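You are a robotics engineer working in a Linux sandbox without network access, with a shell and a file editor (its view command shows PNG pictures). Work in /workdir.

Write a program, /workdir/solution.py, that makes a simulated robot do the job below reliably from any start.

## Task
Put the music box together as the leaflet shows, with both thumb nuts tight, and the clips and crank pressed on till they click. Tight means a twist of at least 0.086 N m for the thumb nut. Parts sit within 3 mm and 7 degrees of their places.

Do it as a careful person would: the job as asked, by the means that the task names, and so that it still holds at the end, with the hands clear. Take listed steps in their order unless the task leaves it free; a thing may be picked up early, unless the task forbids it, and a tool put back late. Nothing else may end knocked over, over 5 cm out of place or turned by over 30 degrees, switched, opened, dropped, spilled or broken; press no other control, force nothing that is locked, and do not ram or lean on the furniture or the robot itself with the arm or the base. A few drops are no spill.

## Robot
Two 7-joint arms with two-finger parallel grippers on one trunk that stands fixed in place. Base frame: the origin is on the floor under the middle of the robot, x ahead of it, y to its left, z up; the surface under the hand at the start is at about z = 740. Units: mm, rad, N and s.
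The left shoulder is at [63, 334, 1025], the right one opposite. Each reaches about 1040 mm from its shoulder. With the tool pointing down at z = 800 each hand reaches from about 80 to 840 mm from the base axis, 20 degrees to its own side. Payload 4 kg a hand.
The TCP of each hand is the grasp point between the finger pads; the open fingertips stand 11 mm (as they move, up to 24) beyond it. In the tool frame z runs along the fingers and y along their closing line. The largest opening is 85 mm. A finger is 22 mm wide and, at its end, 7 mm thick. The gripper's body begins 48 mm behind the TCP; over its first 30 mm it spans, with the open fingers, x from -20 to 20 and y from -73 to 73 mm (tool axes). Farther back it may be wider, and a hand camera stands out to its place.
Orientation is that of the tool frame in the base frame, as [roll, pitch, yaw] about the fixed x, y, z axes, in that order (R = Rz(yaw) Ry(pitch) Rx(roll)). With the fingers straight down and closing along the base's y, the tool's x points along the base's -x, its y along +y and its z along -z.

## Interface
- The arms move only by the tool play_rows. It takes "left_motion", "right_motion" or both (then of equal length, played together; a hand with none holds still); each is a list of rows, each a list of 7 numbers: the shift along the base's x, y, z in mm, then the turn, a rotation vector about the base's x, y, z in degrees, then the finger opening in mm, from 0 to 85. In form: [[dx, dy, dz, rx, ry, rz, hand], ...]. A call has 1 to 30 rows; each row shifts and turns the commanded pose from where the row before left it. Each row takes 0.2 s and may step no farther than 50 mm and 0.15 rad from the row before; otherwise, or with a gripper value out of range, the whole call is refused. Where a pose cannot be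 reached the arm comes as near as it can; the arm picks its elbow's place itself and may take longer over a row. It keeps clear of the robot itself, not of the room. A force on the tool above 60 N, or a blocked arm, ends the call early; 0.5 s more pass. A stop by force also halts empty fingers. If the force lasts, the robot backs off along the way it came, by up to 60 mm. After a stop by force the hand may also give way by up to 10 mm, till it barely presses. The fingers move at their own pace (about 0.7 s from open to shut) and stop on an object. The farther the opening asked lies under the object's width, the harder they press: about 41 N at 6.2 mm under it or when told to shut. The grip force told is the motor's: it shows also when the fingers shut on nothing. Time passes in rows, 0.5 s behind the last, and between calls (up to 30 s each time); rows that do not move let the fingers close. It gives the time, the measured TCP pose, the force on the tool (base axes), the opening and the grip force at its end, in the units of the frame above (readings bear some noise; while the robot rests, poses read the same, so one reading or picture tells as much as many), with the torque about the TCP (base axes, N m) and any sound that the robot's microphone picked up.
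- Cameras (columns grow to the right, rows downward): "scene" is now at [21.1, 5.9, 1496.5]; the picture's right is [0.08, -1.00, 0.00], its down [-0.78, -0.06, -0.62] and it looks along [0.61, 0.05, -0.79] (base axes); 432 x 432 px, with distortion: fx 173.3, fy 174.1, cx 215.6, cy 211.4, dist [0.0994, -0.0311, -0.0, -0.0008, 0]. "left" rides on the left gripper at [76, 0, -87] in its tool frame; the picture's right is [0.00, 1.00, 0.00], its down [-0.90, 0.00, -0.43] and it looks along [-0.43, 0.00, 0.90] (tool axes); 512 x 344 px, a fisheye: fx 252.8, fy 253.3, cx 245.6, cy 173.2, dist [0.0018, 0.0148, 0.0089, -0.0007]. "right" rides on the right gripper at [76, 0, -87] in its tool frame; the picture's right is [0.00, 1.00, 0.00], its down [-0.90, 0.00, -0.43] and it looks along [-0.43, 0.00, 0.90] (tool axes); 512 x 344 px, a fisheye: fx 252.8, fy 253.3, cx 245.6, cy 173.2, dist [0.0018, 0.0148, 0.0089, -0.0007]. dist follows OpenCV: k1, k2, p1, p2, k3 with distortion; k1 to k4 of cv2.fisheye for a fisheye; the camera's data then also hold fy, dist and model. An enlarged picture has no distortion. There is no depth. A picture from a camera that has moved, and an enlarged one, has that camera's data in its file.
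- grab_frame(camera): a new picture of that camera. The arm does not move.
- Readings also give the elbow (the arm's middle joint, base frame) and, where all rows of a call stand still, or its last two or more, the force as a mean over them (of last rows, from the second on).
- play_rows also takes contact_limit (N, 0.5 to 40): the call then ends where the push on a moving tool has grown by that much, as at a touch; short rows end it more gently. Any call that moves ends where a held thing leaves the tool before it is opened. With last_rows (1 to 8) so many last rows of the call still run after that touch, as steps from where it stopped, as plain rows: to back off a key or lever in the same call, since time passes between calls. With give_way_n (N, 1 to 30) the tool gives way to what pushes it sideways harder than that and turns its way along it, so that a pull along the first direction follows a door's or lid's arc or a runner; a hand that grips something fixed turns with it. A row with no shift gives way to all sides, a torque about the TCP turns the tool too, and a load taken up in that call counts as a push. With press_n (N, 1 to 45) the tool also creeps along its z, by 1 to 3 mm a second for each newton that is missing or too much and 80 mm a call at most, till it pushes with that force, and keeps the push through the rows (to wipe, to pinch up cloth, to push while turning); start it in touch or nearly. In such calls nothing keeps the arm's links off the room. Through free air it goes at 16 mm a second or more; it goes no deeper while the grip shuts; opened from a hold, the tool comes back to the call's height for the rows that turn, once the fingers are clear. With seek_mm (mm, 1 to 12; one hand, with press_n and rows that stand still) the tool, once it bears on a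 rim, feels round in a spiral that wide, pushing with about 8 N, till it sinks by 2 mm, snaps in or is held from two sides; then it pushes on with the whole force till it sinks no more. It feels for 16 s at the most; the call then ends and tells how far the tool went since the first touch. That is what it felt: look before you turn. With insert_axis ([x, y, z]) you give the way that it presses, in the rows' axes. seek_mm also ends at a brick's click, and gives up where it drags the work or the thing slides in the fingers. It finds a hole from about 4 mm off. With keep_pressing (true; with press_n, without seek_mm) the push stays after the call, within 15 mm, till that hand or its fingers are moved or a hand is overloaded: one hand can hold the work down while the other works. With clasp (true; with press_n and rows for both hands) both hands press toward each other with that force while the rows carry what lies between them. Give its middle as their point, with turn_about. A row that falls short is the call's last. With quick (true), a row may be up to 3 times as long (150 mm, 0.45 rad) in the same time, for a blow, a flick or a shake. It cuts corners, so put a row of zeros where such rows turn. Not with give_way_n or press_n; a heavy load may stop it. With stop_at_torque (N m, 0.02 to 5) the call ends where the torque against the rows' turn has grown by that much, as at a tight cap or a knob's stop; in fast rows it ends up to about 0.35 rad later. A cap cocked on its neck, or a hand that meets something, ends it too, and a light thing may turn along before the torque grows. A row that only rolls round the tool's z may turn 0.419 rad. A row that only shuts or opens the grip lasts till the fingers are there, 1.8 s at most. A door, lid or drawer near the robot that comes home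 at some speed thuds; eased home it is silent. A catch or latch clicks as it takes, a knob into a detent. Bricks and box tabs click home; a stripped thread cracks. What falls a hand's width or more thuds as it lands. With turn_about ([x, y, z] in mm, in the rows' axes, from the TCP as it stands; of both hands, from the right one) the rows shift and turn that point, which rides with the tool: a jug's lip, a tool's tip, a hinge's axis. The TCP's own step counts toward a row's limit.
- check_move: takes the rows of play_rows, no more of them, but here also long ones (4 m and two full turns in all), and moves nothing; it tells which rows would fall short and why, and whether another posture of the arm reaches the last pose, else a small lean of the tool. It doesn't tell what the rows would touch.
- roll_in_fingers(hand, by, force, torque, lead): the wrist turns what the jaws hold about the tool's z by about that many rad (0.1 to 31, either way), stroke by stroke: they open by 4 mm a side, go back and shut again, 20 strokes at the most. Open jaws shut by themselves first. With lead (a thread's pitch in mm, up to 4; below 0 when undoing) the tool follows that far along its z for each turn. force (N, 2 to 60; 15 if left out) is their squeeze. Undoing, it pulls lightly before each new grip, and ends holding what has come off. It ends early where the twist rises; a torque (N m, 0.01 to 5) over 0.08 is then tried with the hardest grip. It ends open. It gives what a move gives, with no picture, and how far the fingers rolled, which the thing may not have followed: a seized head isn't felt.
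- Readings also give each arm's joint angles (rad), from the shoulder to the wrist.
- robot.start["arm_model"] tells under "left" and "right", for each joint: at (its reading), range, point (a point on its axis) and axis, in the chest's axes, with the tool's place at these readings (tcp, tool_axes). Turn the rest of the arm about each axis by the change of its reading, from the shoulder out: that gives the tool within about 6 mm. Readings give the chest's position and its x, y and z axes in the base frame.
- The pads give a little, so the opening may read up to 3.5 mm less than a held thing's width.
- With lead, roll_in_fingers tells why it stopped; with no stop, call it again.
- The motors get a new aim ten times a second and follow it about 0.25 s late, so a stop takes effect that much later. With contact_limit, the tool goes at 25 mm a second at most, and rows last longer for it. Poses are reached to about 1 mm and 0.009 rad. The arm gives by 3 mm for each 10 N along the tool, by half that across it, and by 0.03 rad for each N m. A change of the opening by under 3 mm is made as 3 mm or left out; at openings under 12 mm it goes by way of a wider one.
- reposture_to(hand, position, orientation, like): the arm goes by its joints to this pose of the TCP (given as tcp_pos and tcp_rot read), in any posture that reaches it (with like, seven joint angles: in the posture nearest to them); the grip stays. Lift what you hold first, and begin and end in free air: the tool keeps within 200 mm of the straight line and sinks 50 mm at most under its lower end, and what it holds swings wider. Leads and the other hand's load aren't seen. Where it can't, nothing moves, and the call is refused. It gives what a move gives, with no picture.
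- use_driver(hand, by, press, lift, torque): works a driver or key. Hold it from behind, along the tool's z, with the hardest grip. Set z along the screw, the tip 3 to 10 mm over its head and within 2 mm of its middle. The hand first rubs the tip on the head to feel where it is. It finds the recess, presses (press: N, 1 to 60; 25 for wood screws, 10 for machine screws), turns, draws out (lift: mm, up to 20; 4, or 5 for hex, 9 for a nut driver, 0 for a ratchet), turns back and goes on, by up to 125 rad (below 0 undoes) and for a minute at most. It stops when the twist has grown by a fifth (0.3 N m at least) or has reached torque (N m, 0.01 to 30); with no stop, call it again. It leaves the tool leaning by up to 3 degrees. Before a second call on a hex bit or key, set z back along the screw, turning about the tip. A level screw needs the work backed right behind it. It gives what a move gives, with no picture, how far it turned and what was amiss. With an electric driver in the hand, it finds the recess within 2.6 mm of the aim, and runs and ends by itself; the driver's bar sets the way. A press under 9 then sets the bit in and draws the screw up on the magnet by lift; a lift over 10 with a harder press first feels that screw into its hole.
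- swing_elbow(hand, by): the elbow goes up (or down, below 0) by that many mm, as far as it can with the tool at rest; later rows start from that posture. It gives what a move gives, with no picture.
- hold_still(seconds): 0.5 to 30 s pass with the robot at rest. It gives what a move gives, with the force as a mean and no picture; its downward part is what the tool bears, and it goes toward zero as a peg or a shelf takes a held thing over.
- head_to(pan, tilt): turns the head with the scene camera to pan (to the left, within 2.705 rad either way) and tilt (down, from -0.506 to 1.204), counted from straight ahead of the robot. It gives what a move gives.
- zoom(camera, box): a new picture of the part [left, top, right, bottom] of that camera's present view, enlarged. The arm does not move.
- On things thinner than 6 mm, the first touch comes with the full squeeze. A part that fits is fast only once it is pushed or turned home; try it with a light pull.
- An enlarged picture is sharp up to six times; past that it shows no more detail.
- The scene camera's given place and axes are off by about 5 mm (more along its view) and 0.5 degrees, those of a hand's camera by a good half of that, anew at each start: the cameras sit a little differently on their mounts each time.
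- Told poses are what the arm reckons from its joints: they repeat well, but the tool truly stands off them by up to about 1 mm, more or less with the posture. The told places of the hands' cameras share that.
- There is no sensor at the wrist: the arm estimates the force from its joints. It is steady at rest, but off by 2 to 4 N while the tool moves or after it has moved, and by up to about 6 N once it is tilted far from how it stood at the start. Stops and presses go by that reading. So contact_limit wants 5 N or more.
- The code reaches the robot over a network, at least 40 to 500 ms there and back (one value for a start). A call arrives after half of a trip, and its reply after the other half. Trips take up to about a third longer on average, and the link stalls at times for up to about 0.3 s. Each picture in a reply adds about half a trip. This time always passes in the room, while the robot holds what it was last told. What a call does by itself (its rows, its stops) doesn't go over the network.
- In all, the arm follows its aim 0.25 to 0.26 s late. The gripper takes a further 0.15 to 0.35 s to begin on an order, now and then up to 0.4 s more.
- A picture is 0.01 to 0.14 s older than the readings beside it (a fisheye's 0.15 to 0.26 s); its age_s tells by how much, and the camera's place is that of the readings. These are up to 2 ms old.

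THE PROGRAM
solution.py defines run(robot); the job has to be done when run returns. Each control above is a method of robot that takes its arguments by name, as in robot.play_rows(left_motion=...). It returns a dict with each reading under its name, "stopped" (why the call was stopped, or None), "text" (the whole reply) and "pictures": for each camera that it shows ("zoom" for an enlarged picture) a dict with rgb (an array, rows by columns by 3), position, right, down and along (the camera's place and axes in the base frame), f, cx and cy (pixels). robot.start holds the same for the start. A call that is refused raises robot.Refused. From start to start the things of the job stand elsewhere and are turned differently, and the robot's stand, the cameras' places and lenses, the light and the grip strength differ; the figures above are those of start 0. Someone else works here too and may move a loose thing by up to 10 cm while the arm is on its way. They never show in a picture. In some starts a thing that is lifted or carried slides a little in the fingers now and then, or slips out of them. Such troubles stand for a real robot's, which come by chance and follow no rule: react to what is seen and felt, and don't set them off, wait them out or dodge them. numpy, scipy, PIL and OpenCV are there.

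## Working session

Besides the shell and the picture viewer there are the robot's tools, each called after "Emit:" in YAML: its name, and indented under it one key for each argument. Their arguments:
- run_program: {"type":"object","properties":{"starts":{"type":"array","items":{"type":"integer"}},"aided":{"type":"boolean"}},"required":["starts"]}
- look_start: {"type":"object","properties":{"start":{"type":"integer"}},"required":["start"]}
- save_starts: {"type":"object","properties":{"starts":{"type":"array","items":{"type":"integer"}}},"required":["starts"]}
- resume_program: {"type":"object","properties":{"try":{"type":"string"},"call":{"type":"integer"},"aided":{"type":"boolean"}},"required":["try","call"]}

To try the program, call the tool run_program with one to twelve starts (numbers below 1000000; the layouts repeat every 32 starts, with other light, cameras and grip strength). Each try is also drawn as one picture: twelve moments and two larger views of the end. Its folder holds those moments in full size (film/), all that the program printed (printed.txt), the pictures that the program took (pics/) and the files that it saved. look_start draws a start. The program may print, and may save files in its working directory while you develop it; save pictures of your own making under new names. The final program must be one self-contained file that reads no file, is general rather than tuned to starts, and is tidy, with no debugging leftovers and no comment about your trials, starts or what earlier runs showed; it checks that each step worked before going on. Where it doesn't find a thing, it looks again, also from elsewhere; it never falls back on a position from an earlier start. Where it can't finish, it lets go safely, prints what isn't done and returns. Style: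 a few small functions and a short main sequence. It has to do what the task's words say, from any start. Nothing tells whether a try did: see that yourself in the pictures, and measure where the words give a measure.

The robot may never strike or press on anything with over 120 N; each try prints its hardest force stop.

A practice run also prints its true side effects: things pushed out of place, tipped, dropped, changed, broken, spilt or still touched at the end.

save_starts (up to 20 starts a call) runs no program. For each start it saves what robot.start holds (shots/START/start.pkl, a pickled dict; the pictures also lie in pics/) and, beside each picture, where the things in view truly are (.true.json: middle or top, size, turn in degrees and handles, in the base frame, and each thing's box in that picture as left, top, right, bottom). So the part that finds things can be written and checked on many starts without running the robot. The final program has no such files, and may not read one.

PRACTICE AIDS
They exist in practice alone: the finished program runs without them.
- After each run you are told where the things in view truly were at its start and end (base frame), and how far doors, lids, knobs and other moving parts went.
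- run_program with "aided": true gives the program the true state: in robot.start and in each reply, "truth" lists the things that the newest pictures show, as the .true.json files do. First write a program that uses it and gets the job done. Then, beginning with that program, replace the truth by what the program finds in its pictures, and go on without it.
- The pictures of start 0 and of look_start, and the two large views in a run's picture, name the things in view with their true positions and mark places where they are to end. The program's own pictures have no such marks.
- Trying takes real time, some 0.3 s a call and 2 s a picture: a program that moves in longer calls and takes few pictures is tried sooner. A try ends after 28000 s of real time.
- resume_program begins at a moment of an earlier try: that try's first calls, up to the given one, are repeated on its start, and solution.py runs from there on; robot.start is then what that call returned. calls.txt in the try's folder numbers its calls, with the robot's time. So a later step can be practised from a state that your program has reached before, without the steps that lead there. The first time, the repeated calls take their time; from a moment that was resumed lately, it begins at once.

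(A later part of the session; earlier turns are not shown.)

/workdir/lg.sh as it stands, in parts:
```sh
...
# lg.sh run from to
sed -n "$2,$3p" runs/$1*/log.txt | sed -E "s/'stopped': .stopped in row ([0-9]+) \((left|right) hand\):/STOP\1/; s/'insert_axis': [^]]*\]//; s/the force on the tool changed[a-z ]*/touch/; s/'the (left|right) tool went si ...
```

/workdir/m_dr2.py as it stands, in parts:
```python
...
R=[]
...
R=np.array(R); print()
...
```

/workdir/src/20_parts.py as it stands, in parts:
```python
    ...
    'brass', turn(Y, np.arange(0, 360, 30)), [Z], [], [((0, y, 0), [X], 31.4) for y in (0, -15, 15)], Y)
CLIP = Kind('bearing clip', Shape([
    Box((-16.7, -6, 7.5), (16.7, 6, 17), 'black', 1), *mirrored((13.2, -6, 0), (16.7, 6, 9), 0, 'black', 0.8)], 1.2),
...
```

```bash
cd /workdir && sed -i '/^import matplotlib/,$d' m_dr2.py && cat >> m_dr2.py <<'EOF'
for z in np.arange(3,-2.1,-.5): print('%4.1f'%z,' '.join('%5s'%(lambda s:'%d/%d'%(R[s,0].sum(),s.sum()) if s.any() else '.')((abs(R[:,2]-y)<=.25)&(abs(R[:,3]-z)<=.25)) for y in np.arange(-3,3.1,.5)))
EOF
python3 m_dr2.py
```

```text
017_10 +; 017_11 ---+; 017_13 +; 017_14 ---+; 017_15 +; 017_6 +; 017_7 ---+; 017_8 ------------+; 017_9 --+; 020_17 +; 020_19 +; 020_32 ----+; 020_33 +; 020_34 +; 020_35 --+; 020_36 -----+; 020_37 ---; 020_40 +; 020_44 +; 020_48 +; 021_38 ----+; 021_39 +; 021_41 ----+; 021_42 ---------+; 021_43 +; 021_45 +; 021_46 --+; 021_47 ---------+; 021_49 +; 021_51 +; 021_66 +; 021_82 ---------+; 
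1 31 mean [ 1.   35.09 -0.15 -0.08  0.05 -0.1   0.04  0.32] sd [0.   0.49 0.49 0.44 0.19 0.23 0.16 0.58]
0 74 mean [ 0.    0.47  0.11 -0.18  0.01 -0.11  0.02  0.48] sd [0.   1.01 1.09 0.81 0.27 0.28 0.2  0.68]
 3.0     .     .     .     .     .     .     .     .     .     .     .     .     .
 2.5     .     .     .     .     .     .     .     .     .     .     .     .     .
 2.0     .     .     .     .     .   0/1     .     .     .     .     .     .     .
 1.5     .     .     .     .   0/1     .   0/1   0/1     .     .     .     .     .
 1.0     .     .     .     .     .   0/1   0/2   0/1     .     .     .     .     .
 0.5     .     .     .     .   0/1   3/4   2/3   2/3   0/2     .     .     .   0/1
 0.0   0/1     .     .   0/1   3/5   3/4  7/18   1/6   1/3   0/1   0/1   0/1     .
-0.5     .   0/1   0/1   0/3   0/1   3/8   3/5   1/3   0/3     .   0/1     .   0/1
-1.0     .     .     .   0/1   1/2     .   0/2   0/1   0/1     .   0/1     .     .
-1.5     .     .     .     .     .     .   1/2     .     .   0/1     .     .     .
-2.0     .     .     .     .     .     .   0/2   0/1     .     .     .     .     .
```

```bash
cd /workdir && for s in 43 45 66; do echo "#### $s"; n=$(grep -n 'TROUBLE the bearing clip is not in' runs/021_start$s/log.txt | head -1 | cut -d: -f1); head -$n runs/021_start$s/log.txt | tac | awk '{print} /^PLAN/{exit}' | tac | grep -E "PLAN|TROUBLE|match (clip)|TRUTH bear|contact_limit': (7|10|14)|press_n" | sed -E "s/ +/ /g; s/\{'stopped.*/STOP/; s/ dj[0-9.]+//; s/\{'contact_limit': //; s/ play n[0-9]+//; s/, 'insert_axis[^}]*//; s/bearing clip//" | cut -c1-120 | tail -22; done
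```

```text
#### 43
 TRUTH  [ 18. -62. 98.] {'yaw': -94.0, 'tilt': 3}
 d53 match clip 0.96 at [ 17.42 -62.23 96.84] moved [-0. -0.14 -0.01] [ 0.11 -0.01 -0.05]
 TRUTH  [ 17. -60. 89.] {'yaw': -93.0, 'tilt': 4}
 d55 match clip 0.97 at [ 16.66 -61.18 87.66] moved [-0. -0.15 -0.02] [ 0.06 0. -0.05]
 TRUTH  [ 19. -61. 86.] {'yaw': -93.0, 'tilt': 3}
194 r d[-0. -0. -9.] -> [ 18.51 -81.76 95.26] F[ 0.8 -1.8 0.2] g33.6/34 7} STOP
 d57 match clip 0.97 at [ 18.13 -62.14 89.47] moved [-0. -0.06 -0. ] [ 0.02 0.03 -0.04]
 TRUTH  [ 17. -59. 79.] {'yaw': -94.0, 'tilt': 4}
199 r d[-0. -0. -9.] -> [ 17.07 -80.07 89.56] F[ 0.5 -1.8 -0.5] g33.6/35 7} 
200 r d[0. 0. 0.] -> [ 17.84 -79.61 87.06] F[-2.6 -3.4 16.2] g33.6/34 {'press_n': 16} 
201 r d[0. 0. 0.] -> [ 17.84 -79.61 86.86] F[-5.5 -5.3 24.2] g33.6/35 {'press_n': 24} 
202 r d[0. 0. 0.] -> [ 17.71 -79.32 87.46] F[ 1. -0.5 3.2] g33.6/35 {'press_n': 4} 
208 r d[ 0.26 -0.74 -18.88] -> [ 17.9 -60.24 110.46] F[ 0. -2.4 1.5] g0.0/22 7} STOP
209 r d[-1.04 0.16 -5.38] -> [ 18. -60.23 110.36] F[-0.4 -2.1 1. ] g0.0/22 7} STOP
210 r d[0. 0. 0.] -> [ 18. -60.23 110.06] F[-7.3 -5.6 19.7] g0.0/25 {'press_n': 20} 
211 r d[0. 0. 0.] -> [ 18.09 -60.12 109.66] F[-13.1 -8.3 33.7] g0.0/25 {'press_n': 33} 
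212 r d[0. 0. 0.] -> [ 18.19 -60.02 109.56] F[-18. -10.5 45.2] g0.0/24 {'press_n': 45} 
213 r d[0. 0. 0.] -> [ 18.28 -60.01 109.56] F[-17.6 -10.3 45.1] g0.0/25 {'press_n': 45} 
215 r d[0. 0. 0.] -> [ 18.68 -59.98 110.06] F[-1.6 -2.9 4.6] g0.0/25 {'press_n': 4} 
 d60 match clip 0.84 at [ 17.78 -58.28 75.79] moved [ 0.2 2.99 -0.79] [ 0.46 -0.18 0.75]
 d62 match clip 0.81 at [ 18.5 -58.31 76.44] moved [-0.15 2.92 0.19] [-2.09 0. 0.71]
TROUBLE the  is not in its seat
#### 45
 d46 match clip 0.86 at [-83.17 370.35 36.86] moved [ 0.79 -0.01 2.86] [1.19 0.49 0.85]
 TRUTH  [ 18. 50. 114.] {'yaw': 86.0, 'tilt': 4}
 d47 match clip 0.95 at [ 18.18 50.77 113.17] moved [-0.05 0.04 -0.19] [-1.78 -0.21 -0.03]
 TRUTH  [18. 49. 97.] {'yaw': 86.0, 'tilt': 5}
 d49 match clip 0.95 at [18.36 49.66 96.73] moved [-0.03 0.03 -0.03] [-0.1 0.02 0.04]
 TRUTH  [18. 50. 88.] {'yaw': 86.0, 'tilt': 5}
 d51 match clip 0.96 at [18.38 50.7 87.41] moved [-0.01 0.06 -0.01] [ 0.08 -0.03 0.01]
 TRUTH  [18. 49. 80.] {'yaw': 85.0, 'tilt': 5}
175 l d[-0. -0. -9.] -> [18.18 67.62 87.1 ] F[-1.2 0. -0.5] g33.7/42 7} 
176 l d[0. 0. 0.] -> [18.21 67.12 85.7 ] F[-5.2 2.5 16.2] g33.7/42 {'press_n': 16} 
177 l d[0. 0. 0.] -> [18.22 67.02 84.6 ] F[-9.1 3.4 24.8] g33.7/42 {'press_n': 24} 
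178 l d[0. 0. 0.] -> [18.24 66.82 85.1 ] F[ 0.8 -2.4 4.4] g33.7/42 {'press_n': 4} 
184 l d[ -0.24 0.16 -18.7 ] -> [ 16.33 53.74 111.7 ] F[1.4 1.1 2.9] g0.0/28 7} STOP
185 l d[-0.44 0.16 -7.1 ] -> [ 16.33 53.74 111.7 ] F[0.5 0.1 0.4] g0.0/27 7} STOP
186 l d[0. 0. 0.] -> [ 16.22 53.83 111.3 ] F[-8.2 3.5 20.1] g0.0/32 {'press_n': 20} 
187 l d[0. 0. 0.] -> [ 16.42 53.85 111. ] F[-14. 6.2 33.5] g0.0/32 {'press_n': 33} 
188 l d[0. 0. 0.] -> [ 16.52 53.86 110.9 ] F[-19.1 8.7 45.6] g0.0/32 {'press_n': 45} 
189 l d[0. 0. 0.] -> [ 16.72 53.87 110.9 ] F[-18.6 8.5 44.4] g0.0/32 {'press_n': 45} 
191 l d[0. 0. 0.] -> [ 17.45 53.43 111.4 ] F[0.2 0. 4.3] g0.0/32 {'press_n': 4} 
 d54 match clip 0.79 at [20.06 47.45 76.87] moved [ 0.34 -2.71 -0.21] [-1.89 0.2 -0.69]
 d56 match clip 0.79 at [18.47 47.15 74.61] moved [-0.45 -2.95 -2.08] [-1.69 2.88 -0.75]
TROUBLE the  is not in its seat
#### 66
 d48 match clip 0.90 at [-185.15 429.1 34.44] moved [-0.3 2.17 0.72] [ 0.34 -0.19 0.38]
 TRUTH  [ 17. 49. 113.] {'yaw': 87.0, 'tilt': 3}
 d49 match clip 0.88 at [ 17.83 50.08 114.35] moved [ 0.04 -0.01 -0.13] [-1.51 -0.06 0.2 ]
 TRUTH  [17. 48. 96.] {'yaw': 87.0, 'tilt': 5}
 d51 match clip 0.87 at [17.93 49.32 96.54] moved [-0.29 0.41 -0.02] [-0.44 0.15 1.14]
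 TRUTH  [17. 48. 87.] {'yaw': 86.0, 'tilt': 6}
 d53 match clip 0.84 at [18.46 49.51 87.82] moved [ 0.06 0.14 -0.02] [-0.17 0.08 0.73]
 TRUTH  [18. 47. 79.] {'yaw': 85.0, 'tilt': 6}
195 l d[-0. 0. -9.] -> [19.67 62.97 90.86] F[-0.1 -1.6 -0.3] g33.6/40 7} 
196 l d[0. 0. 0.] -> [19.97 62.88 89.16] F[-3.7 0.6 16. ] g33.6/40 {'press_n': 16} 
197 l d[0. 0. 0.] -> [20.07 62.89 89.06] F[-7.3 2.3 24.4] g33.6/41 {'press_n': 24} 
198 l d[0. 0. 0.] -> [19.98 62.68 89.36] F[ 0.8 -3. 4.1] g33.6/41 {'press_n': 4} 
204 l d[ 0.35 0.6 -18.67] -> [ 15.9 53.04 112.76] F[-0.3 -2.5 -0.5] g0.0/27 7} STOP
205 l d[ 0.35 -0. -8.17] -> [ 16. 52.94 112.76] F[-0.3 -1.7 -0.9] g0.0/27 7} STOP
206 l d[0. 0. 0.] -> [ 16. 53.14 112.36] F[-9. 1.8 19.9] g0.0/31 {'press_n': 20} 
207 l d[0. 0. 0.] -> [ 15.9 53.14 111.76] F[-15.3 4.4 33.2] g0.0/31 {'press_n': 33} 
208 l d[0. 0. 0.] -> [ 16. 53.14 111.66] F[-20.7 6.9 45.4] g0.0/31 {'press_n': 45} 
209 l d[0. 0. 0.] -> [ 16.2 53.05 111.66] F[-20.6 6.9 45.3] g0.0/31 {'press_n': 45} 
211 l d[0. 0. 0.] -> [ 16.91 52.87 112.26] F[-0.6 -1. 4.8] g0.0/31 {'press_n': 4} 
 d56 match clip 0.80 at [19.06 45.96 77.37] moved [-0.07 -3.33 0.08] [-2.84 0.16 -1.97]
 d58 match clip 0.83 at [18.95 46.16 76.52] moved [ 0.31 -3.48 -0.33] [ 0.29 0.97 -2.03]
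TROUBLE the  is not in its seat
```

```bash
cd /workdir && for s in 45 66 42; do echo "#### $s"; grep -E "===== fill|match case|TROUBLE" runs/021_start$s/log.txt | sed -E 's/===== fill (.*) t .*/\n\1:/; s/.*match case [0-9.]+ at \[ *(-?[0-9]+)\.[0-9]* +(-?[0-9]+)\..*/\1,\2/; s/TROUBLE.*/T/' | tr '\n' ' ' | sed -E 's/  +/\n/g'; echo; done
```

```text
#### 45
-9,-4 -8,-4
pin cylinder: 0,0 -0,0 0,0 -0,0 -0,0 T 0,0 -0,0 -0,0 0,0 0,0
bearing clip: 0,-0 0,0 0,-0 1,0 0,0 T 1,0 1,-0 1,-0 1,0
bearing clip: 0,0 0,0 0,0
flywheel: 0,0 0,0 0,0 1,-0
comb block: 0,0 0,0 0,0 0,0
steel comb: 0,0 0,0 0,0 0,0
thumb nut: T 1,0 0,0 0,0 0,0 0,0
thumb nut: 0,0 0,0 0,0 0,0
trinket drawer: 0,0 2,0 2,0 2,-0
crank: 2,0 2,0 2,-0 8,4 9,3 14,6 14,6
clear cover: 15,7 15,6 15,7 15,7 
#### 66
-7,-8 -7,-8
pin cylinder: -0,-0 0,-0 0,-0 -0,-0 -0,-0 T 0,0 0,0 0,0 0,0 0,0
bearing clip: 0,-0 0,-0 0,-0 0,-0 0,-0 T 0,-0 1,-0 1,-0 1,-0
bearing clip: T 0,-0 0,0 0,0 0,0
flywheel: 1,0 0,-0 0,-0 0,0
comb block: 0,-0 0,-0 0,-0 0,-0
steel comb: 0,-0 0,-0 0,-0 0,-0
thumb nut: 1,-0 1,0 1,0 4,1
thumb nut: 4,0 4,0 4,0 4,1
trinket drawer: T 3,0 4,1 4,1 4,1 5,0
crank: 5,1 5,1 6,1 9,2 9,2
clear cover: 13,4 13,3 13,3 14,3 
#### 42
4,-12 5,-13
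pin cylinder: -0,0 -0,0 -0,0 -0,0
bearing clip: -0,0 -0,0 -0,-0 -0,0
bearing clip: -2,1 -2,1 -2,1
flywheel: -0,1 -0,1 -0,1 0,1
comb block: -0,1 -0,1 -0,1 -0,1
steel comb: -0,1 -0,1 -1,1 -0,1 -0,0 T 0,1 -0,1 -0,1 -1,1 -1,1
thumb nut: -2,1 -2,1 -2,1 -0,0
thumb nut: T -2,3 -0,0 -0,1 -0,1 0,1
trinket drawer: -0,1 -0,1 -0,1 -0,1 -0,0 -0,0 0,0 0,0 0,0 0,-0 1,-0 T 3,-1 2,-0 1,-0 1,-0 2,-1
crank: 2,-0 2,-2 2,-2 2,-2 4,-1 5,-3
clear cover: 5,-2 5,-2 5,-2 5,-1 
```

View /workdir/runs/021_start45/film.png

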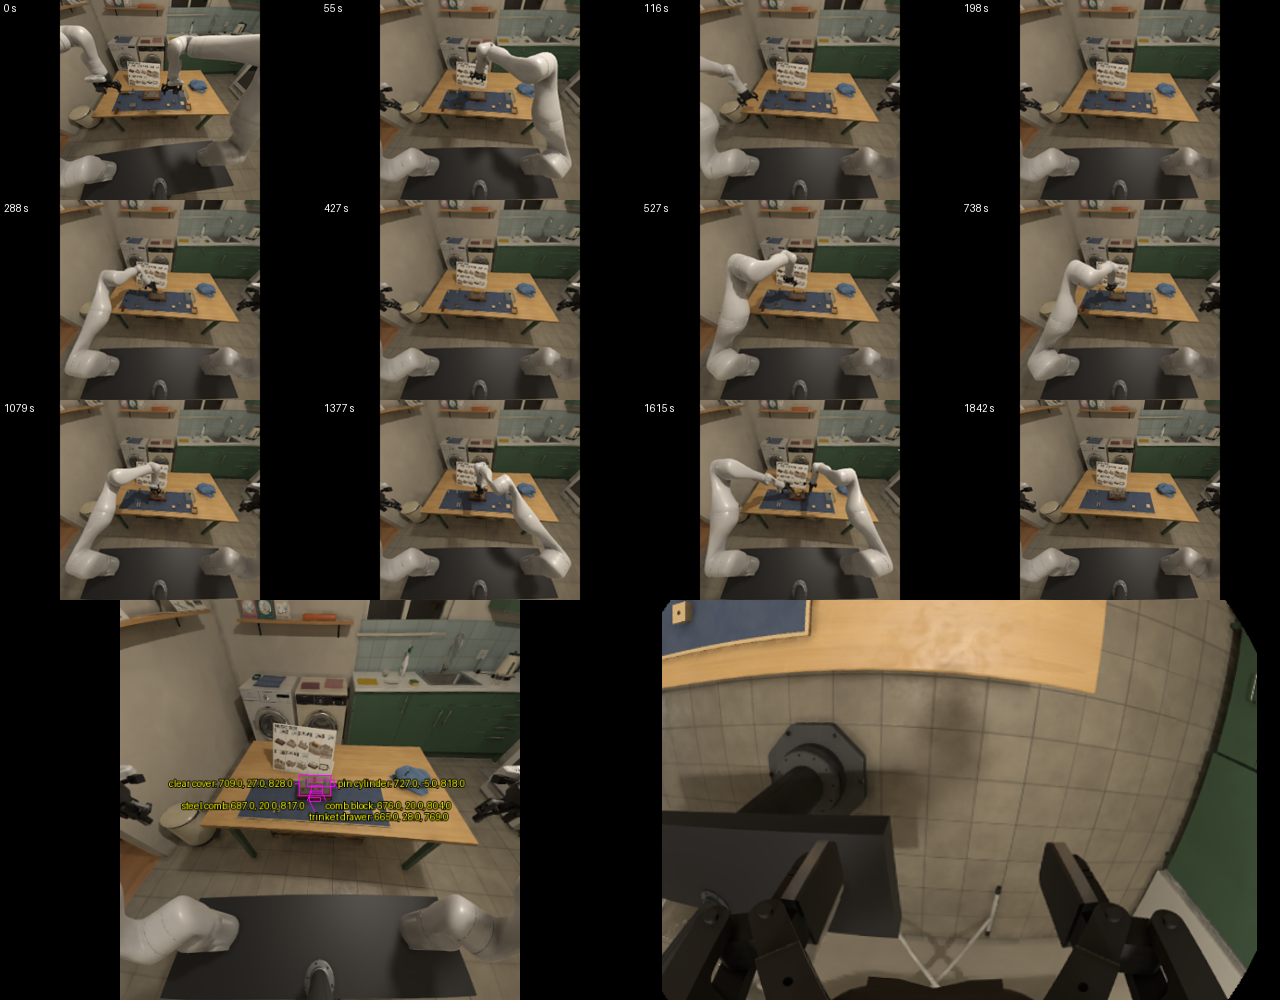

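```bash
cd /workdir && grep -h ' roll ' runs/021_start*/log.txt | sed -E "s/.*\{'by'/{'by'/" | cut -c1-230 | head -8; echo; for r in runs/021_start*; do echo -n "${r:14}: snaps $(grep -c "snap" $r/log.txt) torque $(grep ' roll ' $r/log.txt | grep -c "stopped.*torque") pops $(grep -c "pop" $r/log.txt) $(tail -1 $r/log.txt | cut -c1-8); "; done; echo; grep -h -o "'heard': [^}]*" runs/021_start*/log.txt | sed -E 's/[0-9.]+/N/g' | sort | uniq -c | sort -rn | head
```

```text
{'by': 20, 'lead': 1.0, 'torque': 0.15} {'fingers rolled': 15.551, 'strokes': 7}
{'by': 20, 'lead': 1.0, 'torque': 0.15} {'fingers rolled': 15.708, 'strokes': 6}
{'by': 20, 'lead': 1.0, 'torque': 0.15} {'stopped': 'the twist at the wrist rose to the torque asked for', 'fingers rolled': 6.51, 'strokes': 5}
{'by': 20, 'lead': 1.0, 'torque': 0.15} {'fingers rolled': 14.835, 'strokes': 6}
{'by': 20, 'lead': 1.0, 'torque': 0.15} {'fingers rolled': 15.708, 'strokes': 6}
{'by': 20, 'lead': 1.0, 'torque': 0.15} {'stopped': 'the twist at the wrist rose to the torque asked for', 'fingers rolled': 7.191, 'strokes': 5}
{'by': 20, 'lead': 1.0, 'torque': 0.15} {'fingers rolled': 17.104, 'strokes': 6}
{'by': 20, 'lead': 1.0, 'torque': 0.15} {'fingers rolled': 15.708, 'strokes': 6}

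38: snaps 3 torque 2 pops 0 cpu 281.; 39: snaps 3 torque 2 pops 0 cpu 381.; 41: snaps 3 torque 2 pops 0 cpu 323.; 42: snaps 3 torque 2 pops 0 cpu 332.; 43: snaps 3 torque 2 pops 0 cpu 331.; 45: snaps 3 torque 2 pops 0 cpu 328.; 46: snaps 3 torque 2 pops 0 cpu 323.; 47: snaps 3 torque 2 pops 0 cpu 307.; 49: snaps 3 torque 2 pops 0 cpu 278.; 51: snaps 3 torque 2 pops 0 cpu 329.; 66: snaps 3 torque 2 pops 0 cpu 304.; 82: snaps 3 torque 2 pops 0 cpu 296.; 
     30 'heard': 'snap'
      6 'heard': 'snap', 'stops so far': N
      1 'heard': 'thud'
```

```bash
cd /workdir && for s in 38 49 66; do grep ' roll ' runs/021_start$s/log.txt | grep stopped | cut -c1-110;  grep -n roll_in runs/021_start$s/calls.txt | sed -n '3p' | cut -c1-160; done
cat > solution.py <<'EOF'
import numpy as np
from scipy.spatial.transform import Rotation as R
def run(robot):
    s=robot.start; h='left' if s['left_tcp_pos'][2]<s['right_tcp_pos'][2] else 'right'
    def go(deg,gap,n=2):
        r=robot.play_rows(**{h+'_motion':[[0,0,0,0,0,deg,gap]]+[[0]*6+[gap]]*n}); return r
    r=go(0,s[h+'_finger_gap']); print('open',r[h+'_ft_torque'],r[h+'_finger_gap'])
    r=go(0,0,6); print('shut',r[h+'_ft_torque'],r[h+'_finger_gap']); y0=r[h+'_tcp_rot'][2]
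    def sweep(name,step,n):
        out=[]
        for i in range(n):
            r=go(step,0); out.append('%.1f:%.3f'%(np.degrees((r[h+'_tcp_rot'][2]-y0+np.pi)%(2*np.pi)-np.pi),r[h+'_ft_torque'][2]))
        print(name,' '.join(out))
    sweep('undo',0.5,16); sweep('undo',4,12); sweep('redo',-4,14)
    r=go(0,35,6); print('open',r[h+'_ft_torque'])
EOF
```

```text
293 l roll n1 d[0 0 0] -> [-33.75  16.41 100.52] F[0.3 1.6 0.7] g31.6/0 dj0.16 {'by': 20, 'lead': 1.0, 'torque
323 l roll n1 d[0 0 0] -> [-34.35 -30.29 100.62] F[-1.  -0.3 -0.3] g31.6/0 dj0.05 {'by': 20, 'lead': 1.0, 'tor
293:293 968.0 s roll_in_fingers
394 r roll n1 d[0 0 0] -> [-33.3   17.38 100.68] F[-1.3 -1.3  2. ] g31.7/0 dj0.16 {'by': 20, 'lead': 1.0, 'tor
425 l roll n1 d[0 0 0] -> [-33.86 -30.07  97.76] F[ 1.4 -0.5 -0.2] g31.7/0 dj0.19 {'by': 20, 'lead': 1.0, 'tor
394:394 1052.9 s roll_in_fingers
413 l roll n1 d[0 0 0] -> [-28.15  18.04 101.06] F[-2.1  0.3 -1.2] g31.2/0 dj0.16 {'by': 20, 'lead': 1.0, 'tor
443 l roll n1 d[0 0 0] -> [-30.35 -29.36  99.66] F[-2.2  0.1 -0.4] g31.2/0 dj0.14 {'by': 20, 'lead': 1.0, 'tor
413:413 1058.9 s roll_in_fingers
```

Emit:
resume_program:
  try: "021_start38"
  call: 293
  aided: true

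```text
start 38: the program ran to its end; ended at 1037 s after 45 calls; force stops 0; side effects: none; picture: runs/022_start38/film.png
truly, at the start (base frame, mm): pin cylinder middle [703.0, 346.0, 772.0], turned 0.0 degrees; comb block middle [546.0, 358.0, 758.0], turned -130.0 degrees; steel comb middle [520.0, 254.0, 759.0], turned -90.0 degrees; flywheel middle [429.0, 51.0, 759.0], turned -4.0 degrees; trinket drawer middle [748.0, -303.0, 761.0], turned 164.0 degrees; clear cover middle [638.0, -323.0, 789.0], turned 89.0 degrees; bearing clip middle [465.0, 327.0, 754.0], turned 111.0 degrees; bearing clip middle [716.0, 208.0, 754.0], turned -131.0 degrees; thumb nut middle [527.0, 168.0, 755.0], turned 13.0 degrees; thumb nut middle [519.0, 447.0, 755.0], turned 126.0 degrees; crank middle [474.0, -237.0, 763.0], turned -42.0 degrees; music box work board middle [604.0, 44.0, 758.0], turned -90.0 degrees; music box case middle [649.0, 44.0, 789.0], turned -90.0 degrees
truly, at the end (base frame, mm): pin cylinder middle [667.0, 11.0, 818.0], turned 1.0 degrees; comb block middle [615.0, 37.0, 804.0], turned -89.0 degrees; steel comb middle [626.0, 37.0, 817.0], turned -89.0 degrees; flywheel middle [622.0, 113.0, 813.0], turned 56.0 degrees; trinket drawer middle [748.0, -303.0, 761.0], turned 164.0 degrees; clear cover middle [638.0, -323.0, 789.0], turned 89.0 degrees; bearing clip middle [666.0, 95.0, 825.0], turned 90.0 degrees; bearing clip middle [667.0, -17.0, 825.0], turned -90.0 degrees; thumb nut middle [614.0, 61.0, 827.0], turned -34.0 degrees; thumb nut middle [519.0, 447.0, 755.0], turned 126.0 degrees; crank middle [474.0, -237.0, 763.0], turned -42.0 degrees; music box case middle [649.0, 45.0, 789.0], turned -90.0 degrees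; music box work board middle [604.0, 44.0, 758.0], turned -90.0 degrees; music box leaflet middle [925.0, -55.0, 873.0], turned -90.0 degrees
open [-0.14, 0.03, 0.05] 31.6
shut [0.0, -0.05, 0.0] 20.4
undo 0.3:0.000 0.7:-0.190 1.2:-0.140 1.7:0.050 2.3:-0.080 2.7:0.010 3.3:0.090 3.9:-0.170 4.4:-0.070 4.7:-0.080 5.3:-0.060 5.8:-0.040 6.2:0.140 6.8:0.030 7.2:-0.010 7.7:-0.010
undo 12.1:0.000 15.8:0.000 20.0:0.000 24.0:0.050 27.8:0.070 31.9:0.050 36.0:0.080 40.1:0.030 44.0:-0.040 47.9:0.070 52.0:0.090 56.1:0.060
redo 52.1:0.010 48.1:0.170 44.1:0.080 40.2:0.010 36.1:-0.030 32.0:0.010 28.2:0.140 23.8:0.150 20.2:0.160 16.2:0.060 12.1:0.000 8.2:0.210 4.4:0.180 0.5:0.270
open [-0.38, -0.19, 0.11]
```

```bash
cd /workdir && cat > solution.py <<'EOF'
import numpy as np
def run(robot):
    s=robot.start; h='left' if s['left_tcp_pos'][2]<s['right_tcp_pos'][2] else 'right'
    def go(deg,gap,n=2):
        return robot.play_rows(**{h+'_motion':[[0,0,0,0,0,deg,gap]]+[[0]*6+[gap]]*n})
    def tq(n=25):
        v=[robot.hold_still(seconds=0.5)[h+'_ft_torque'][2] for i in range(n)]; return '%.3f(%.3f)'%(np.mean(v),np.std(v)/n**.5)
    def yaw():
        r=robot.grab_frame(camera=h); T=r.get('truth') or []; T=T.get('things',T) if isinstance(T,dict) else T
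        return [t['yaw'] for t in T if 'nut' in t['name'] and t.get('centre',t.get('middle'))[2]>800]
    print('long holds',[robot.hold_still(seconds=4)[h+'_ft_torque'][2] for i in range(4)])
    print('open',tq(50),yaw())
    r=go(0,0,6); print('shut',tq(),yaw()); y0=r[h+'_tcp_rot'][2]
    for step in (-1,-1,-2,-2,-4,-5,-5,-8):
        r=go(step,0); print('%.1f'%np.degrees((r[h+'_tcp_rot'][2]-y0+np.pi)%(2*np.pi)-np.pi),tq(),yaw(),r.get('heard'))
    go(0,35,6); print('open',tq(50),yaw())
EOF
```

```text
(no output)
```

Emit:
resume_program:
  try: "021_start38"
  call: 293
  aided: true

```text
start 38: the program ran to its end; ended at 1453 s after 350 calls; force stops 0; side effects: none; picture: runs/023_start38/film.png
truly, at the start (base frame, mm): pin cylinder middle [703.0, 346.0, 772.0], turned 0.0 degrees; comb block middle [546.0, 358.0, 758.0], turned -130.0 degrees; steel comb middle [520.0, 254.0, 759.0], turned -90.0 degrees; flywheel middle [429.0, 51.0, 759.0], turned -4.0 degrees; trinket drawer middle [748.0, -303.0, 761.0], turned 164.0 degrees; clear cover middle [638.0, -323.0, 789.0], turned 89.0 degrees; bearing clip middle [465.0, 327.0, 754.0], turned 111.0 degrees; bearing clip middle [716.0, 208.0, 754.0], turned -131.0 degrees; thumb nut middle [527.0, 168.0, 755.0], turned 13.0 degrees; thumb nut middle [519.0, 447.0, 755.0], turned 126.0 degrees; crank middle [474.0, -237.0, 763.0], turned -42.0 degrees; music box work board middle [604.0, 44.0, 758.0], turned -90.0 degrees; music box case middle [649.0, 44.0, 789.0], turned -90.0 degrees
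truly, at the end (base frame, mm): pin cylinder middle [667.0, 11.0, 818.0], turned 0.0 degrees; comb block middle [615.0, 37.0, 804.0], turned -89.0 degrees; steel comb middle [626.0, 37.0, 817.0], turned -90.0 degrees; flywheel middle [622.0, 114.0, 813.0], turned 56.0 degrees; trinket drawer middle [748.0, -303.0, 761.0], turned 164.0 degrees; clear cover middle [638.0, -323.0, 789.0], turned 89.0 degrees; bearing clip middle [666.0, 95.0, 825.0], turned 90.0 degrees; bearing clip middle [667.0, -17.0, 825.0], turned -90.0 degrees; thumb nut middle [615.0, 61.0, 827.0], turned -53.0 degrees; thumb nut middle [520.0, 447.0, 755.0], turned 126.0 degrees; crank middle [474.0, -237.0, 763.0], turned -42.0 degrees; music box case middle [649.0, 45.0, 789.0], turned -90.0 degrees; music box work board middle [604.0, 44.0, 758.0], turned -90.0 degrees; music box leaflet middle [925.0, -55.0, 873.0], turned -90.0 degrees
long holds [0.05, 0.04, 0.04, 0.04]
open 0.057(0.001) [-35.0]
shut 0.068(0.015) [-34.0]
-0.7 0.048(0.012) [-35.0] None
-1.5 0.074(0.012) [-36.0] None
-3.5 -0.009(0.012) [-37.0] None
-5.4 0.099(0.013) [-39.0] None
-9.3 0.166(0.013) [-43.0] None
-14.0 0.133(0.015) [-47.0] None
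-19.0 0.185(0.008) [-51.0] None
-27.5 0.139(0.008) [-53.0] None
open 0.019(0.001) [-53.0]
```

```bash
cd /workdir && cat > solution.py <<'EOF'
import numpy as np
def run(robot):
    s=robot.start; h='left' if s['left_tcp_pos'][2]<s['right_tcp_pos'][2] else 'right'
    def go(deg,gap,n=0,k=1):
        return robot.play_rows(**{h+'_motion':[[0,0,0,0,0,deg/k,gap]]*k+[[0]*6+[gap]]*n})
    def yaw():
        r=robot.grab_frame(camera=h); T=r.get('truth') or []; T=T.get('things',T) if isinstance(T,dict) else T
        return [t['yaw'] for t in T if ('nut' in t['name'] or 'steel comb' in t['name']) and t.get('centre',t.get('middle'))[2]>800]
    def sweep(step,n,gap):
        v=[go(step,gap)[h+'_ft_torque'][2] for i in range(n)]; return '%.3f(%.3f)'%(np.mean(v),np.std(v)/n**.5)
    print('at',yaw(),'open +',sweep(1,8,32),'open -',sweep(-1,8,32))
    go(0,0,6); go(64,0,2,16); print('undone',yaw())
    for i in range(17): print(64-6*(i+1),sweep(-0.5,12,0),yaw(),end=' | ')
    print()
    for tq in (0.09,0.15,0.15,0.2,0.25,0.35,0.5):
        robot.roll_in_fingers(hand=h,by=-1.6,force=40)
        y=yaw(); r=robot.roll_in_fingers(hand=h,by=6,lead=1.0,torque=tq)
        print(tq,y,yaw(),r['stopped'],r.get('fingers rolled'),r.get('heard'),r[h+'_tcp_pos'][2])
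    print(r['text'][-500:])
EOF
```

```text
(no output)
```

Emit:
resume_program:
  try: "021_start38"
  call: 293
  aided: true

```text
start 38: the program ran to its end; ended at 1444 s after 269 calls; force stops 0; side effects: none; picture: runs/024_start38/film.png
truly, at the start (base frame, mm): pin cylinder middle [703.0, 346.0, 772.0], turned 0.0 degrees; comb block middle [546.0, 358.0, 758.0], turned -130.0 degrees; steel comb middle [520.0, 254.0, 759.0], turned -90.0 degrees; flywheel middle [429.0, 51.0, 759.0], turned -4.0 degrees; trinket drawer middle [748.0, -303.0, 761.0], turned 164.0 degrees; clear cover middle [638.0, -323.0, 789.0], turned 89.0 degrees; bearing clip middle [465.0, 327.0, 754.0], turned 111.0 degrees; bearing clip middle [716.0, 208.0, 754.0], turned -131.0 degrees; thumb nut middle [527.0, 168.0, 755.0], turned 13.0 degrees; thumb nut middle [519.0, 447.0, 755.0], turned 126.0 degrees; crank middle [474.0, -237.0, 763.0], turned -42.0 degrees; music box work board middle [604.0, 44.0, 758.0], turned -90.0 degrees; music box case middle [649.0, 44.0, 789.0], turned -90.0 degrees
truly, at the end (base frame, mm): pin cylinder middle [667.0, 11.0, 818.0], turned 0.0 degrees; comb block middle [615.0, 37.0, 804.0], turned -89.0 degrees; steel comb middle [626.0, 37.0, 817.0], turned -90.0 degrees; flywheel middle [622.0, 114.0, 813.0], turned 56.0 degrees; trinket drawer middle [748.0, -303.0, 761.0], turned 164.0 degrees; clear cover middle [638.0, -323.0, 789.0], turned 89.0 degrees; bearing clip middle [667.0, 95.0, 825.0], turned 90.0 degrees; bearing clip middle [667.0, -17.0, 825.0], turned -90.0 degrees; thumb nut middle [615.0, 61.0, 827.0], turned -57.0 degrees; thumb nut middle [520.0, 447.0, 755.0], turned 126.0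 degrees; crank middle [474.0, -237.0, 763.0], turned -42.0 degrees; music box case middle [649.0, 45.0, 789.0], turned -90.0 degrees; music box work board middle [604.0, 44.0, 758.0], turned -90.0 degrees; music box leaflet middle [925.0, -55.0, 873.0], turned -90.0 degrees
at [-89.0, -35.0] open + 0.036(0.013) open - 0.075(0.016)
undone [-89.0, 29.0]
58 -0.024(0.011) [-89.0, 23.0] | 52 0.046(0.013) [-89.0, 17.0] | 46 0.035(0.011) [-89.0, 11.0] | 40 0.055(0.007) [-89.0, 6.0] | 34 0.078(0.012) [-89.0, 0.0] | 28 0.052(0.019) [-89.0, -6.0] | 22 0.072(0.014) [-89.0, -12.0] | 16 0.093(0.013) [-89.0, -18.0] | 10 0.142(0.018) [-89.0, -24.0] | 4 0.163(0.011) [-89.0, -29.0] | -2 0.215(0.015) [-89.0, -35.0] | -8 0.297(0.021) [-89.0, -40.0] | -14 0.366(0.024) [-90.0, -44.0] | -20 0.451(0.012) [-90.0, -48.0] | -26 0.470(0.014) [-90.0, -51.0] | -32 0.373(0.015) [-90.0, -54.0] | -38 0.379(0.016) [-90.0, -55.0] | 
0.09 [-90.0, -55.0] [-90.0, -55.0] the twist at the wrist rose to the torque asked for 0.0 None 848.7
0.15 [-90.0, -55.0] [-90.0, -55.0] the twist at the wrist rose to the torque asked for 0.017 None 848.5
0.15 [-90.0, -55.0] [-90.0, -55.0] the twist at the wrist rose to the torque asked for 0.0 None 848.6
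0.2 [-90.0, -54.0] [-90.0, -54.0] the twist at the wrist rose to the torque asked for 0.035 None 848.8
0.25 [-90.0, -54.0] [-90.0, -54.0] the twist at the wrist rose to the torque asked for 0.035 None 848.7
0.35 [-90.0, -54.0] [-90.0, -54.0] the twist at the wrist rose to the torque asked for 0.017 None 848.9
0.5 [-90.0, -54.0] [-90.0, -57.0] None 6.004 None 848.6
ight_tcp_pos: [329.7, -559.9, 1038.2]
right_tcp_rot: [-3.138, -0.002, -0.001]
right_force: [-0.6, -0.2, 0.1]
right_mean force: [-0.59, -0.22, 0.12]
right_ft_torque: [0.01, 0.02, -0.11]
right_finger_gap: 40.8
right_grip_force: 0.0
right_joint angles: [-0.675, 0.129, 0.042, 1.747, -0.01, 1.267, 0.721]
right_elbow: [99.1, -368.0, 1442.0]
chest position: [-0.0, -0.1, 1024.8]
chest axes: [[1.0, 0.0, 0.0], [0.0, 1.0, 0.0], [0.0, 0.0, 1.0]]
head pan, tilt: [0.002, 0.85]
fingers rolled: 6.004
strokes: 8
```

```bash
cd /workdir && cat > solution.py <<'EOF'
import numpy as np
def run(robot):
    s=robot.start; h='left' if s['left_tcp_pos'][2]<s['right_tcp_pos'][2] else 'right'
    def go(deg,gap,n=0,k=1):
        return robot.play_rows(**{h+'_motion':[[0,0,0,0,0,deg/k,gap]]*k+[[0]*6+[gap]]*n})
    def yaw():
        r=robot.grab_frame(camera=h); T=r.get('truth') or []; T=T.get('things',T) if isinstance(T,dict) else T
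        return [t['yaw'] for t in T if ('nut' in t['name'] or 'steel comb' in t['name']) and t.get('centre',t.get('middle'))[2]>800]
    for i,tq in enumerate((0.15,)*6+(0.2,)*6):
        a=50+(i%6)*14
        go(0,0,6); go(a,0,2,20); go(0,32,4); go(-a,32,1,20)
        r=robot.roll_in_fingers(hand=h,by=20,lead=1.0,torque=tq)
        print(tq,yaw(),str(r['stopped'])[-20:],r.get('fingers rolled'),r.get('heard'),r[h+'_tcp_pos'])
EOF
```

```text
(no output)
```

Emit:
resume_program:
  try: "021_start38"
  call: 293
  aided: true

```text
start 38: the program ran to its end; ended at 1376 s after 72 calls; force stops 0; side effects: none; picture: runs/025_start38/film.png
truly, at the start (base frame, mm): pin cylinder middle [703.0, 346.0, 772.0], turned 0.0 degrees; comb block middle [546.0, 358.0, 758.0], turned -130.0 degrees; steel comb middle [520.0, 254.0, 759.0], turned -90.0 degrees; flywheel middle [429.0, 51.0, 759.0], turned -4.0 degrees; trinket drawer middle [748.0, -303.0, 761.0], turned 164.0 degrees; clear cover middle [638.0, -323.0, 789.0], turned 89.0 degrees; bearing clip middle [465.0, 327.0, 754.0], turned 111.0 degrees; bearing clip middle [716.0, 208.0, 754.0], turned -131.0 degrees; thumb nut middle [527.0, 168.0, 755.0], turned 13.0 degrees; thumb nut middle [519.0, 447.0, 755.0], turned 126.0 degrees; crank middle [474.0, -237.0, 763.0], turned -42.0 degrees; music box work board middle [604.0, 44.0, 758.0], turned -90.0 degrees; music box case middle [649.0, 44.0, 789.0], turned -90.0 degrees
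truly, at the end (base frame, mm): pin cylinder middle [667.0, 11.0, 818.0], turned 1.0 degrees; comb block middle [615.0, 37.0, 804.0], turned -88.0 degrees; steel comb middle [626.0, 37.0, 817.0], turned -89.0 degrees; trinket drawer middle [748.0, -303.0, 761.0], turned 164.0 degrees; clear cover middle [638.0, -323.0, 789.0], turned 89.0 degrees; bearing clip middle [666.0, 95.0, 825.0], turned 90.0 degrees; bearing clip middle [667.0, -17.0, 825.0], turned -90.0 degrees; thumb nut middle [614.0, 61.0, 827.0], turned -31.0 degrees; thumb nut middle [519.0, 447.0, 755.0], turned 126.0 degrees; crank middle [474.0, -237.0, 763.0], turned -42.0 degrees; music box case middle [648.0, 45.0, 789.0], turned -90.0 degrees; music box work board middle [604.0, 44.0, 758.0], turned -90.0 degrees; music box leaflet middle [925.0, -55.0, 873.0], turned -90.0 degrees
0.15 [-89.0, -25.0] the torque asked for 0.559 None [615.2, 60.8, 848.2]
0.15 [-89.0, -43.0] the torque asked for 1.204 None [614.5, 61.1, 847.4]
0.15 [-89.0, -29.0] the torque asked for 1.169 None [614.2, 61.0, 847.0]
0.15 [-89.0, -31.0] the torque asked for 1.222 None [614.4, 61.1, 846.8]
0.15 [-89.0, -39.0] the torque asked for 1.257 None [614.7, 60.9, 846.3]
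0.15 [-89.0, -24.0] the torque asked for 1.728 None [614.5, 60.8, 847.2]
0.2 [-89.0, -43.0] the torque asked for 1.239 None [614.3, 61.0, 847.2]
0.2 [-89.0, -39.0] the torque asked for 0.873 None [614.3, 61.1, 847.7]
0.2 [-89.0, -45.0] the torque asked for 1.204 None [614.6, 60.9, 847.8]
0.2 [-89.0, -38.0] the torque asked for 1.187 None [614.3, 60.9, 848.2]
0.2 [-89.0, -41.0] the torque asked for 1.728 None [614.3, 61.0, 848.2]
0.2 [-89.0, -31.0] the torque asked for 2.112 None [615.1, 61.5, 847.9]
```

```bash
cd /workdir; for r in runs/021_start*; do echo -n "${r:14}: $(grep -B1 ' roll ' $r/log.txt | grep -o ' g2[0-9.]*/[0-9]*' | tr -d '\n') $(grep ' roll ' $r/log.txt | grep stopped | head -1 | cut -c1-5); "; done; cat > solution.py <<'EOF'
import numpy as np
def run(robot):
    s=robot.start; h='left' if s['left_tcp_pos'][2]<s['right_tcp_pos'][2] else 'right'
    def go(deg,gap,n=0,k=1):
        return robot.play_rows(**{h+'_motion':[[0,0,0,0,0,deg/k,gap]]*k+[[0]*6+[gap]]*n})
    def yaw():
        r=robot.grab_frame(camera=h); T=r.get('truth') or []; T=T.get('things',T) if isinstance(T,dict) else T
        y=[t['yaw'] for t in T if ('nut' in t['name'] or 'steel comb' in t['name']) and t.get('centre',t.get('middle'))[2]>800]
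        return int((y[1]-y[0]-89+180)%360-180)
    def sweep(step,n,gap):
        v=[go(step,gap)[h+'_ft_torque'][2] for i in range(n)]; return '%.2f'%np.mean(v)
    print('left at',yaw())
    go(0,0,6); go(60,0,2,16)
    for i in range(11): print(sweep(-0.6,10,0),yaw(),end=' | ')
    go(0,32,4); go(6,32,1); print()
    for i,tq in enumerate((0.2,)*7+(0.25,)*7):
        a=50+(i%7)*12
        go(0,0,6); go(a,0,2,20); go(0,32,4); go(-a,32,1,20); out=[]
        for by in (20,1,1):
            r=robot.roll_in_fingers(hand=h,by=by,lead=1.0,torque=tq); out+=[yaw(),'T' if r['stopped'] else 'none',r.get('heard') or '']
        print(tq,*out,end='; ')
EOF
```

```text
38:  g20.8/39 g21.6/40 293 l; 39:  g22.0/40 g20.5/40 356 l; 41:  g21.8/42 g21.8/42 331 l; 42:  g20.4/33 g21.6/33 337 r; 43:  g20.8/35 g20.4/35 399 l; 45:  g20.3/42 g20.3/42 411 l; 46:  g20.5/37 g20.5/36 287 l; 47:  g20.4/40 g22.0/40 316 r; 49:  g20.5/40 g21.4/39 394 r; 51:  g21.6/43 g21.6/43 324 l; 66:  g20.4/41 g21.6/41 413 l; 82:  g22.0/43 g20.5/42 329 l; 
```

Emit:
resume_program:
  try: "021_start38"
  call: 293
  aided: true

```text
start 38: the program ran to its end; ended at 1935 s after 266 calls; force stops 0; side effects: none; picture: runs/026_start38/film.png
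truly, at the start (base frame, mm): pin cylinder middle [703.0, 346.0, 772.0], turned 0.0 degrees; comb block middle [546.0, 358.0, 758.0], turned -130.0 degrees; steel comb middle [520.0, 254.0, 759.0], turned -90.0 degrees; flywheel middle [429.0, 51.0, 759.0], turned -4.0 degrees; trinket drawer middle [748.0, -303.0, 761.0], turned 164.0 degrees; clear cover middle [638.0, -323.0, 789.0], turned 89.0 degrees; bearing clip middle [465.0, 327.0, 754.0], turned 111.0 degrees; bearing clip middle [716.0, 208.0, 754.0], turned -131.0 degrees; thumb nut middle [527.0, 168.0, 755.0], turned 13.0 degrees; thumb nut middle [519.0, 447.0, 755.0], turned 126.0 degrees; crank middle [474.0, -237.0, 763.0], turned -42.0 degrees; music box work board middle [604.0, 44.0, 758.0], turned -90.0 degrees; music box case middle [649.0, 44.0, 789.0], turned -90.0 degrees
truly, at the end (base frame, mm): pin cylinder middle [667.0, 11.0, 818.0], turned 1.0 degrees; comb block middle [615.0, 37.0, 804.0], turned -88.0 degrees; steel comb middle [626.0, 37.0, 817.0], turned -89.0 degrees; flywheel middle [622.0, 113.0, 813.0], turned 56.0 degrees; trinket drawer middle [748.0, -303.0, 761.0], turned 164.0 degrees; clear cover middle [638.0, -323.0, 789.0], turned 89.0 degrees; bearing clip middle [666.0, 95.0, 825.0], turned 90.0 degrees; bearing clip middle [667.0, -17.0, 825.0], turned -90.0 degrees; thumb nut middle [614.0, 61.0, 827.0], turned -42.0 degrees; thumb nut middle [519.0, 447.0, 755.0], turned 126.0 degrees; crank middle [474.0, -237.0, 763.0], turned -42.0 degrees; music box case middle [649.0, 45.0, 789.0], turned -90.0 degrees; music box work board middle [604.0, 44.0, 758.0], turned -90.0 degrees; music box leaflet middle [925.0, -55.0, 873.0], turned -90.0 degrees
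left at -35
0.05 20 | 0.02 14 | 0.06 7 | 0.11 1 | 0.07 -4 | 0.08 -10 | 0.10 -16 | 0.16 -22 | 0.10 -28 | 0.19 -33 | 0.28 -38 | 
0.2 -31 T  -39 T  -40 T ; 0.2 -38 T  -41 T  -42 T ; 0.2 -45 T  -48 T  -49 T ; 0.2 -39 T  -40 T  -41 T ; 0.2 -40 T  -42 T  -44 T ; 0.2 -38 T  -38 T  -40 T ; 0.2 -36 T  -45 T  -49 T ; 0.25 -37 T  -41 T  -44 T ; 0.25 -38 T  -41 T  -45 T ; 0.25 -47 T  -48 T  -49 T ; 0.25 -41 T  -43 T  -46 T ; 0.25 -46 T  -48 T  -48 T ; 0.25 -29 T  -33 T  -39 T ; 0.25 -37 T  -39 T  -42 T ;
```

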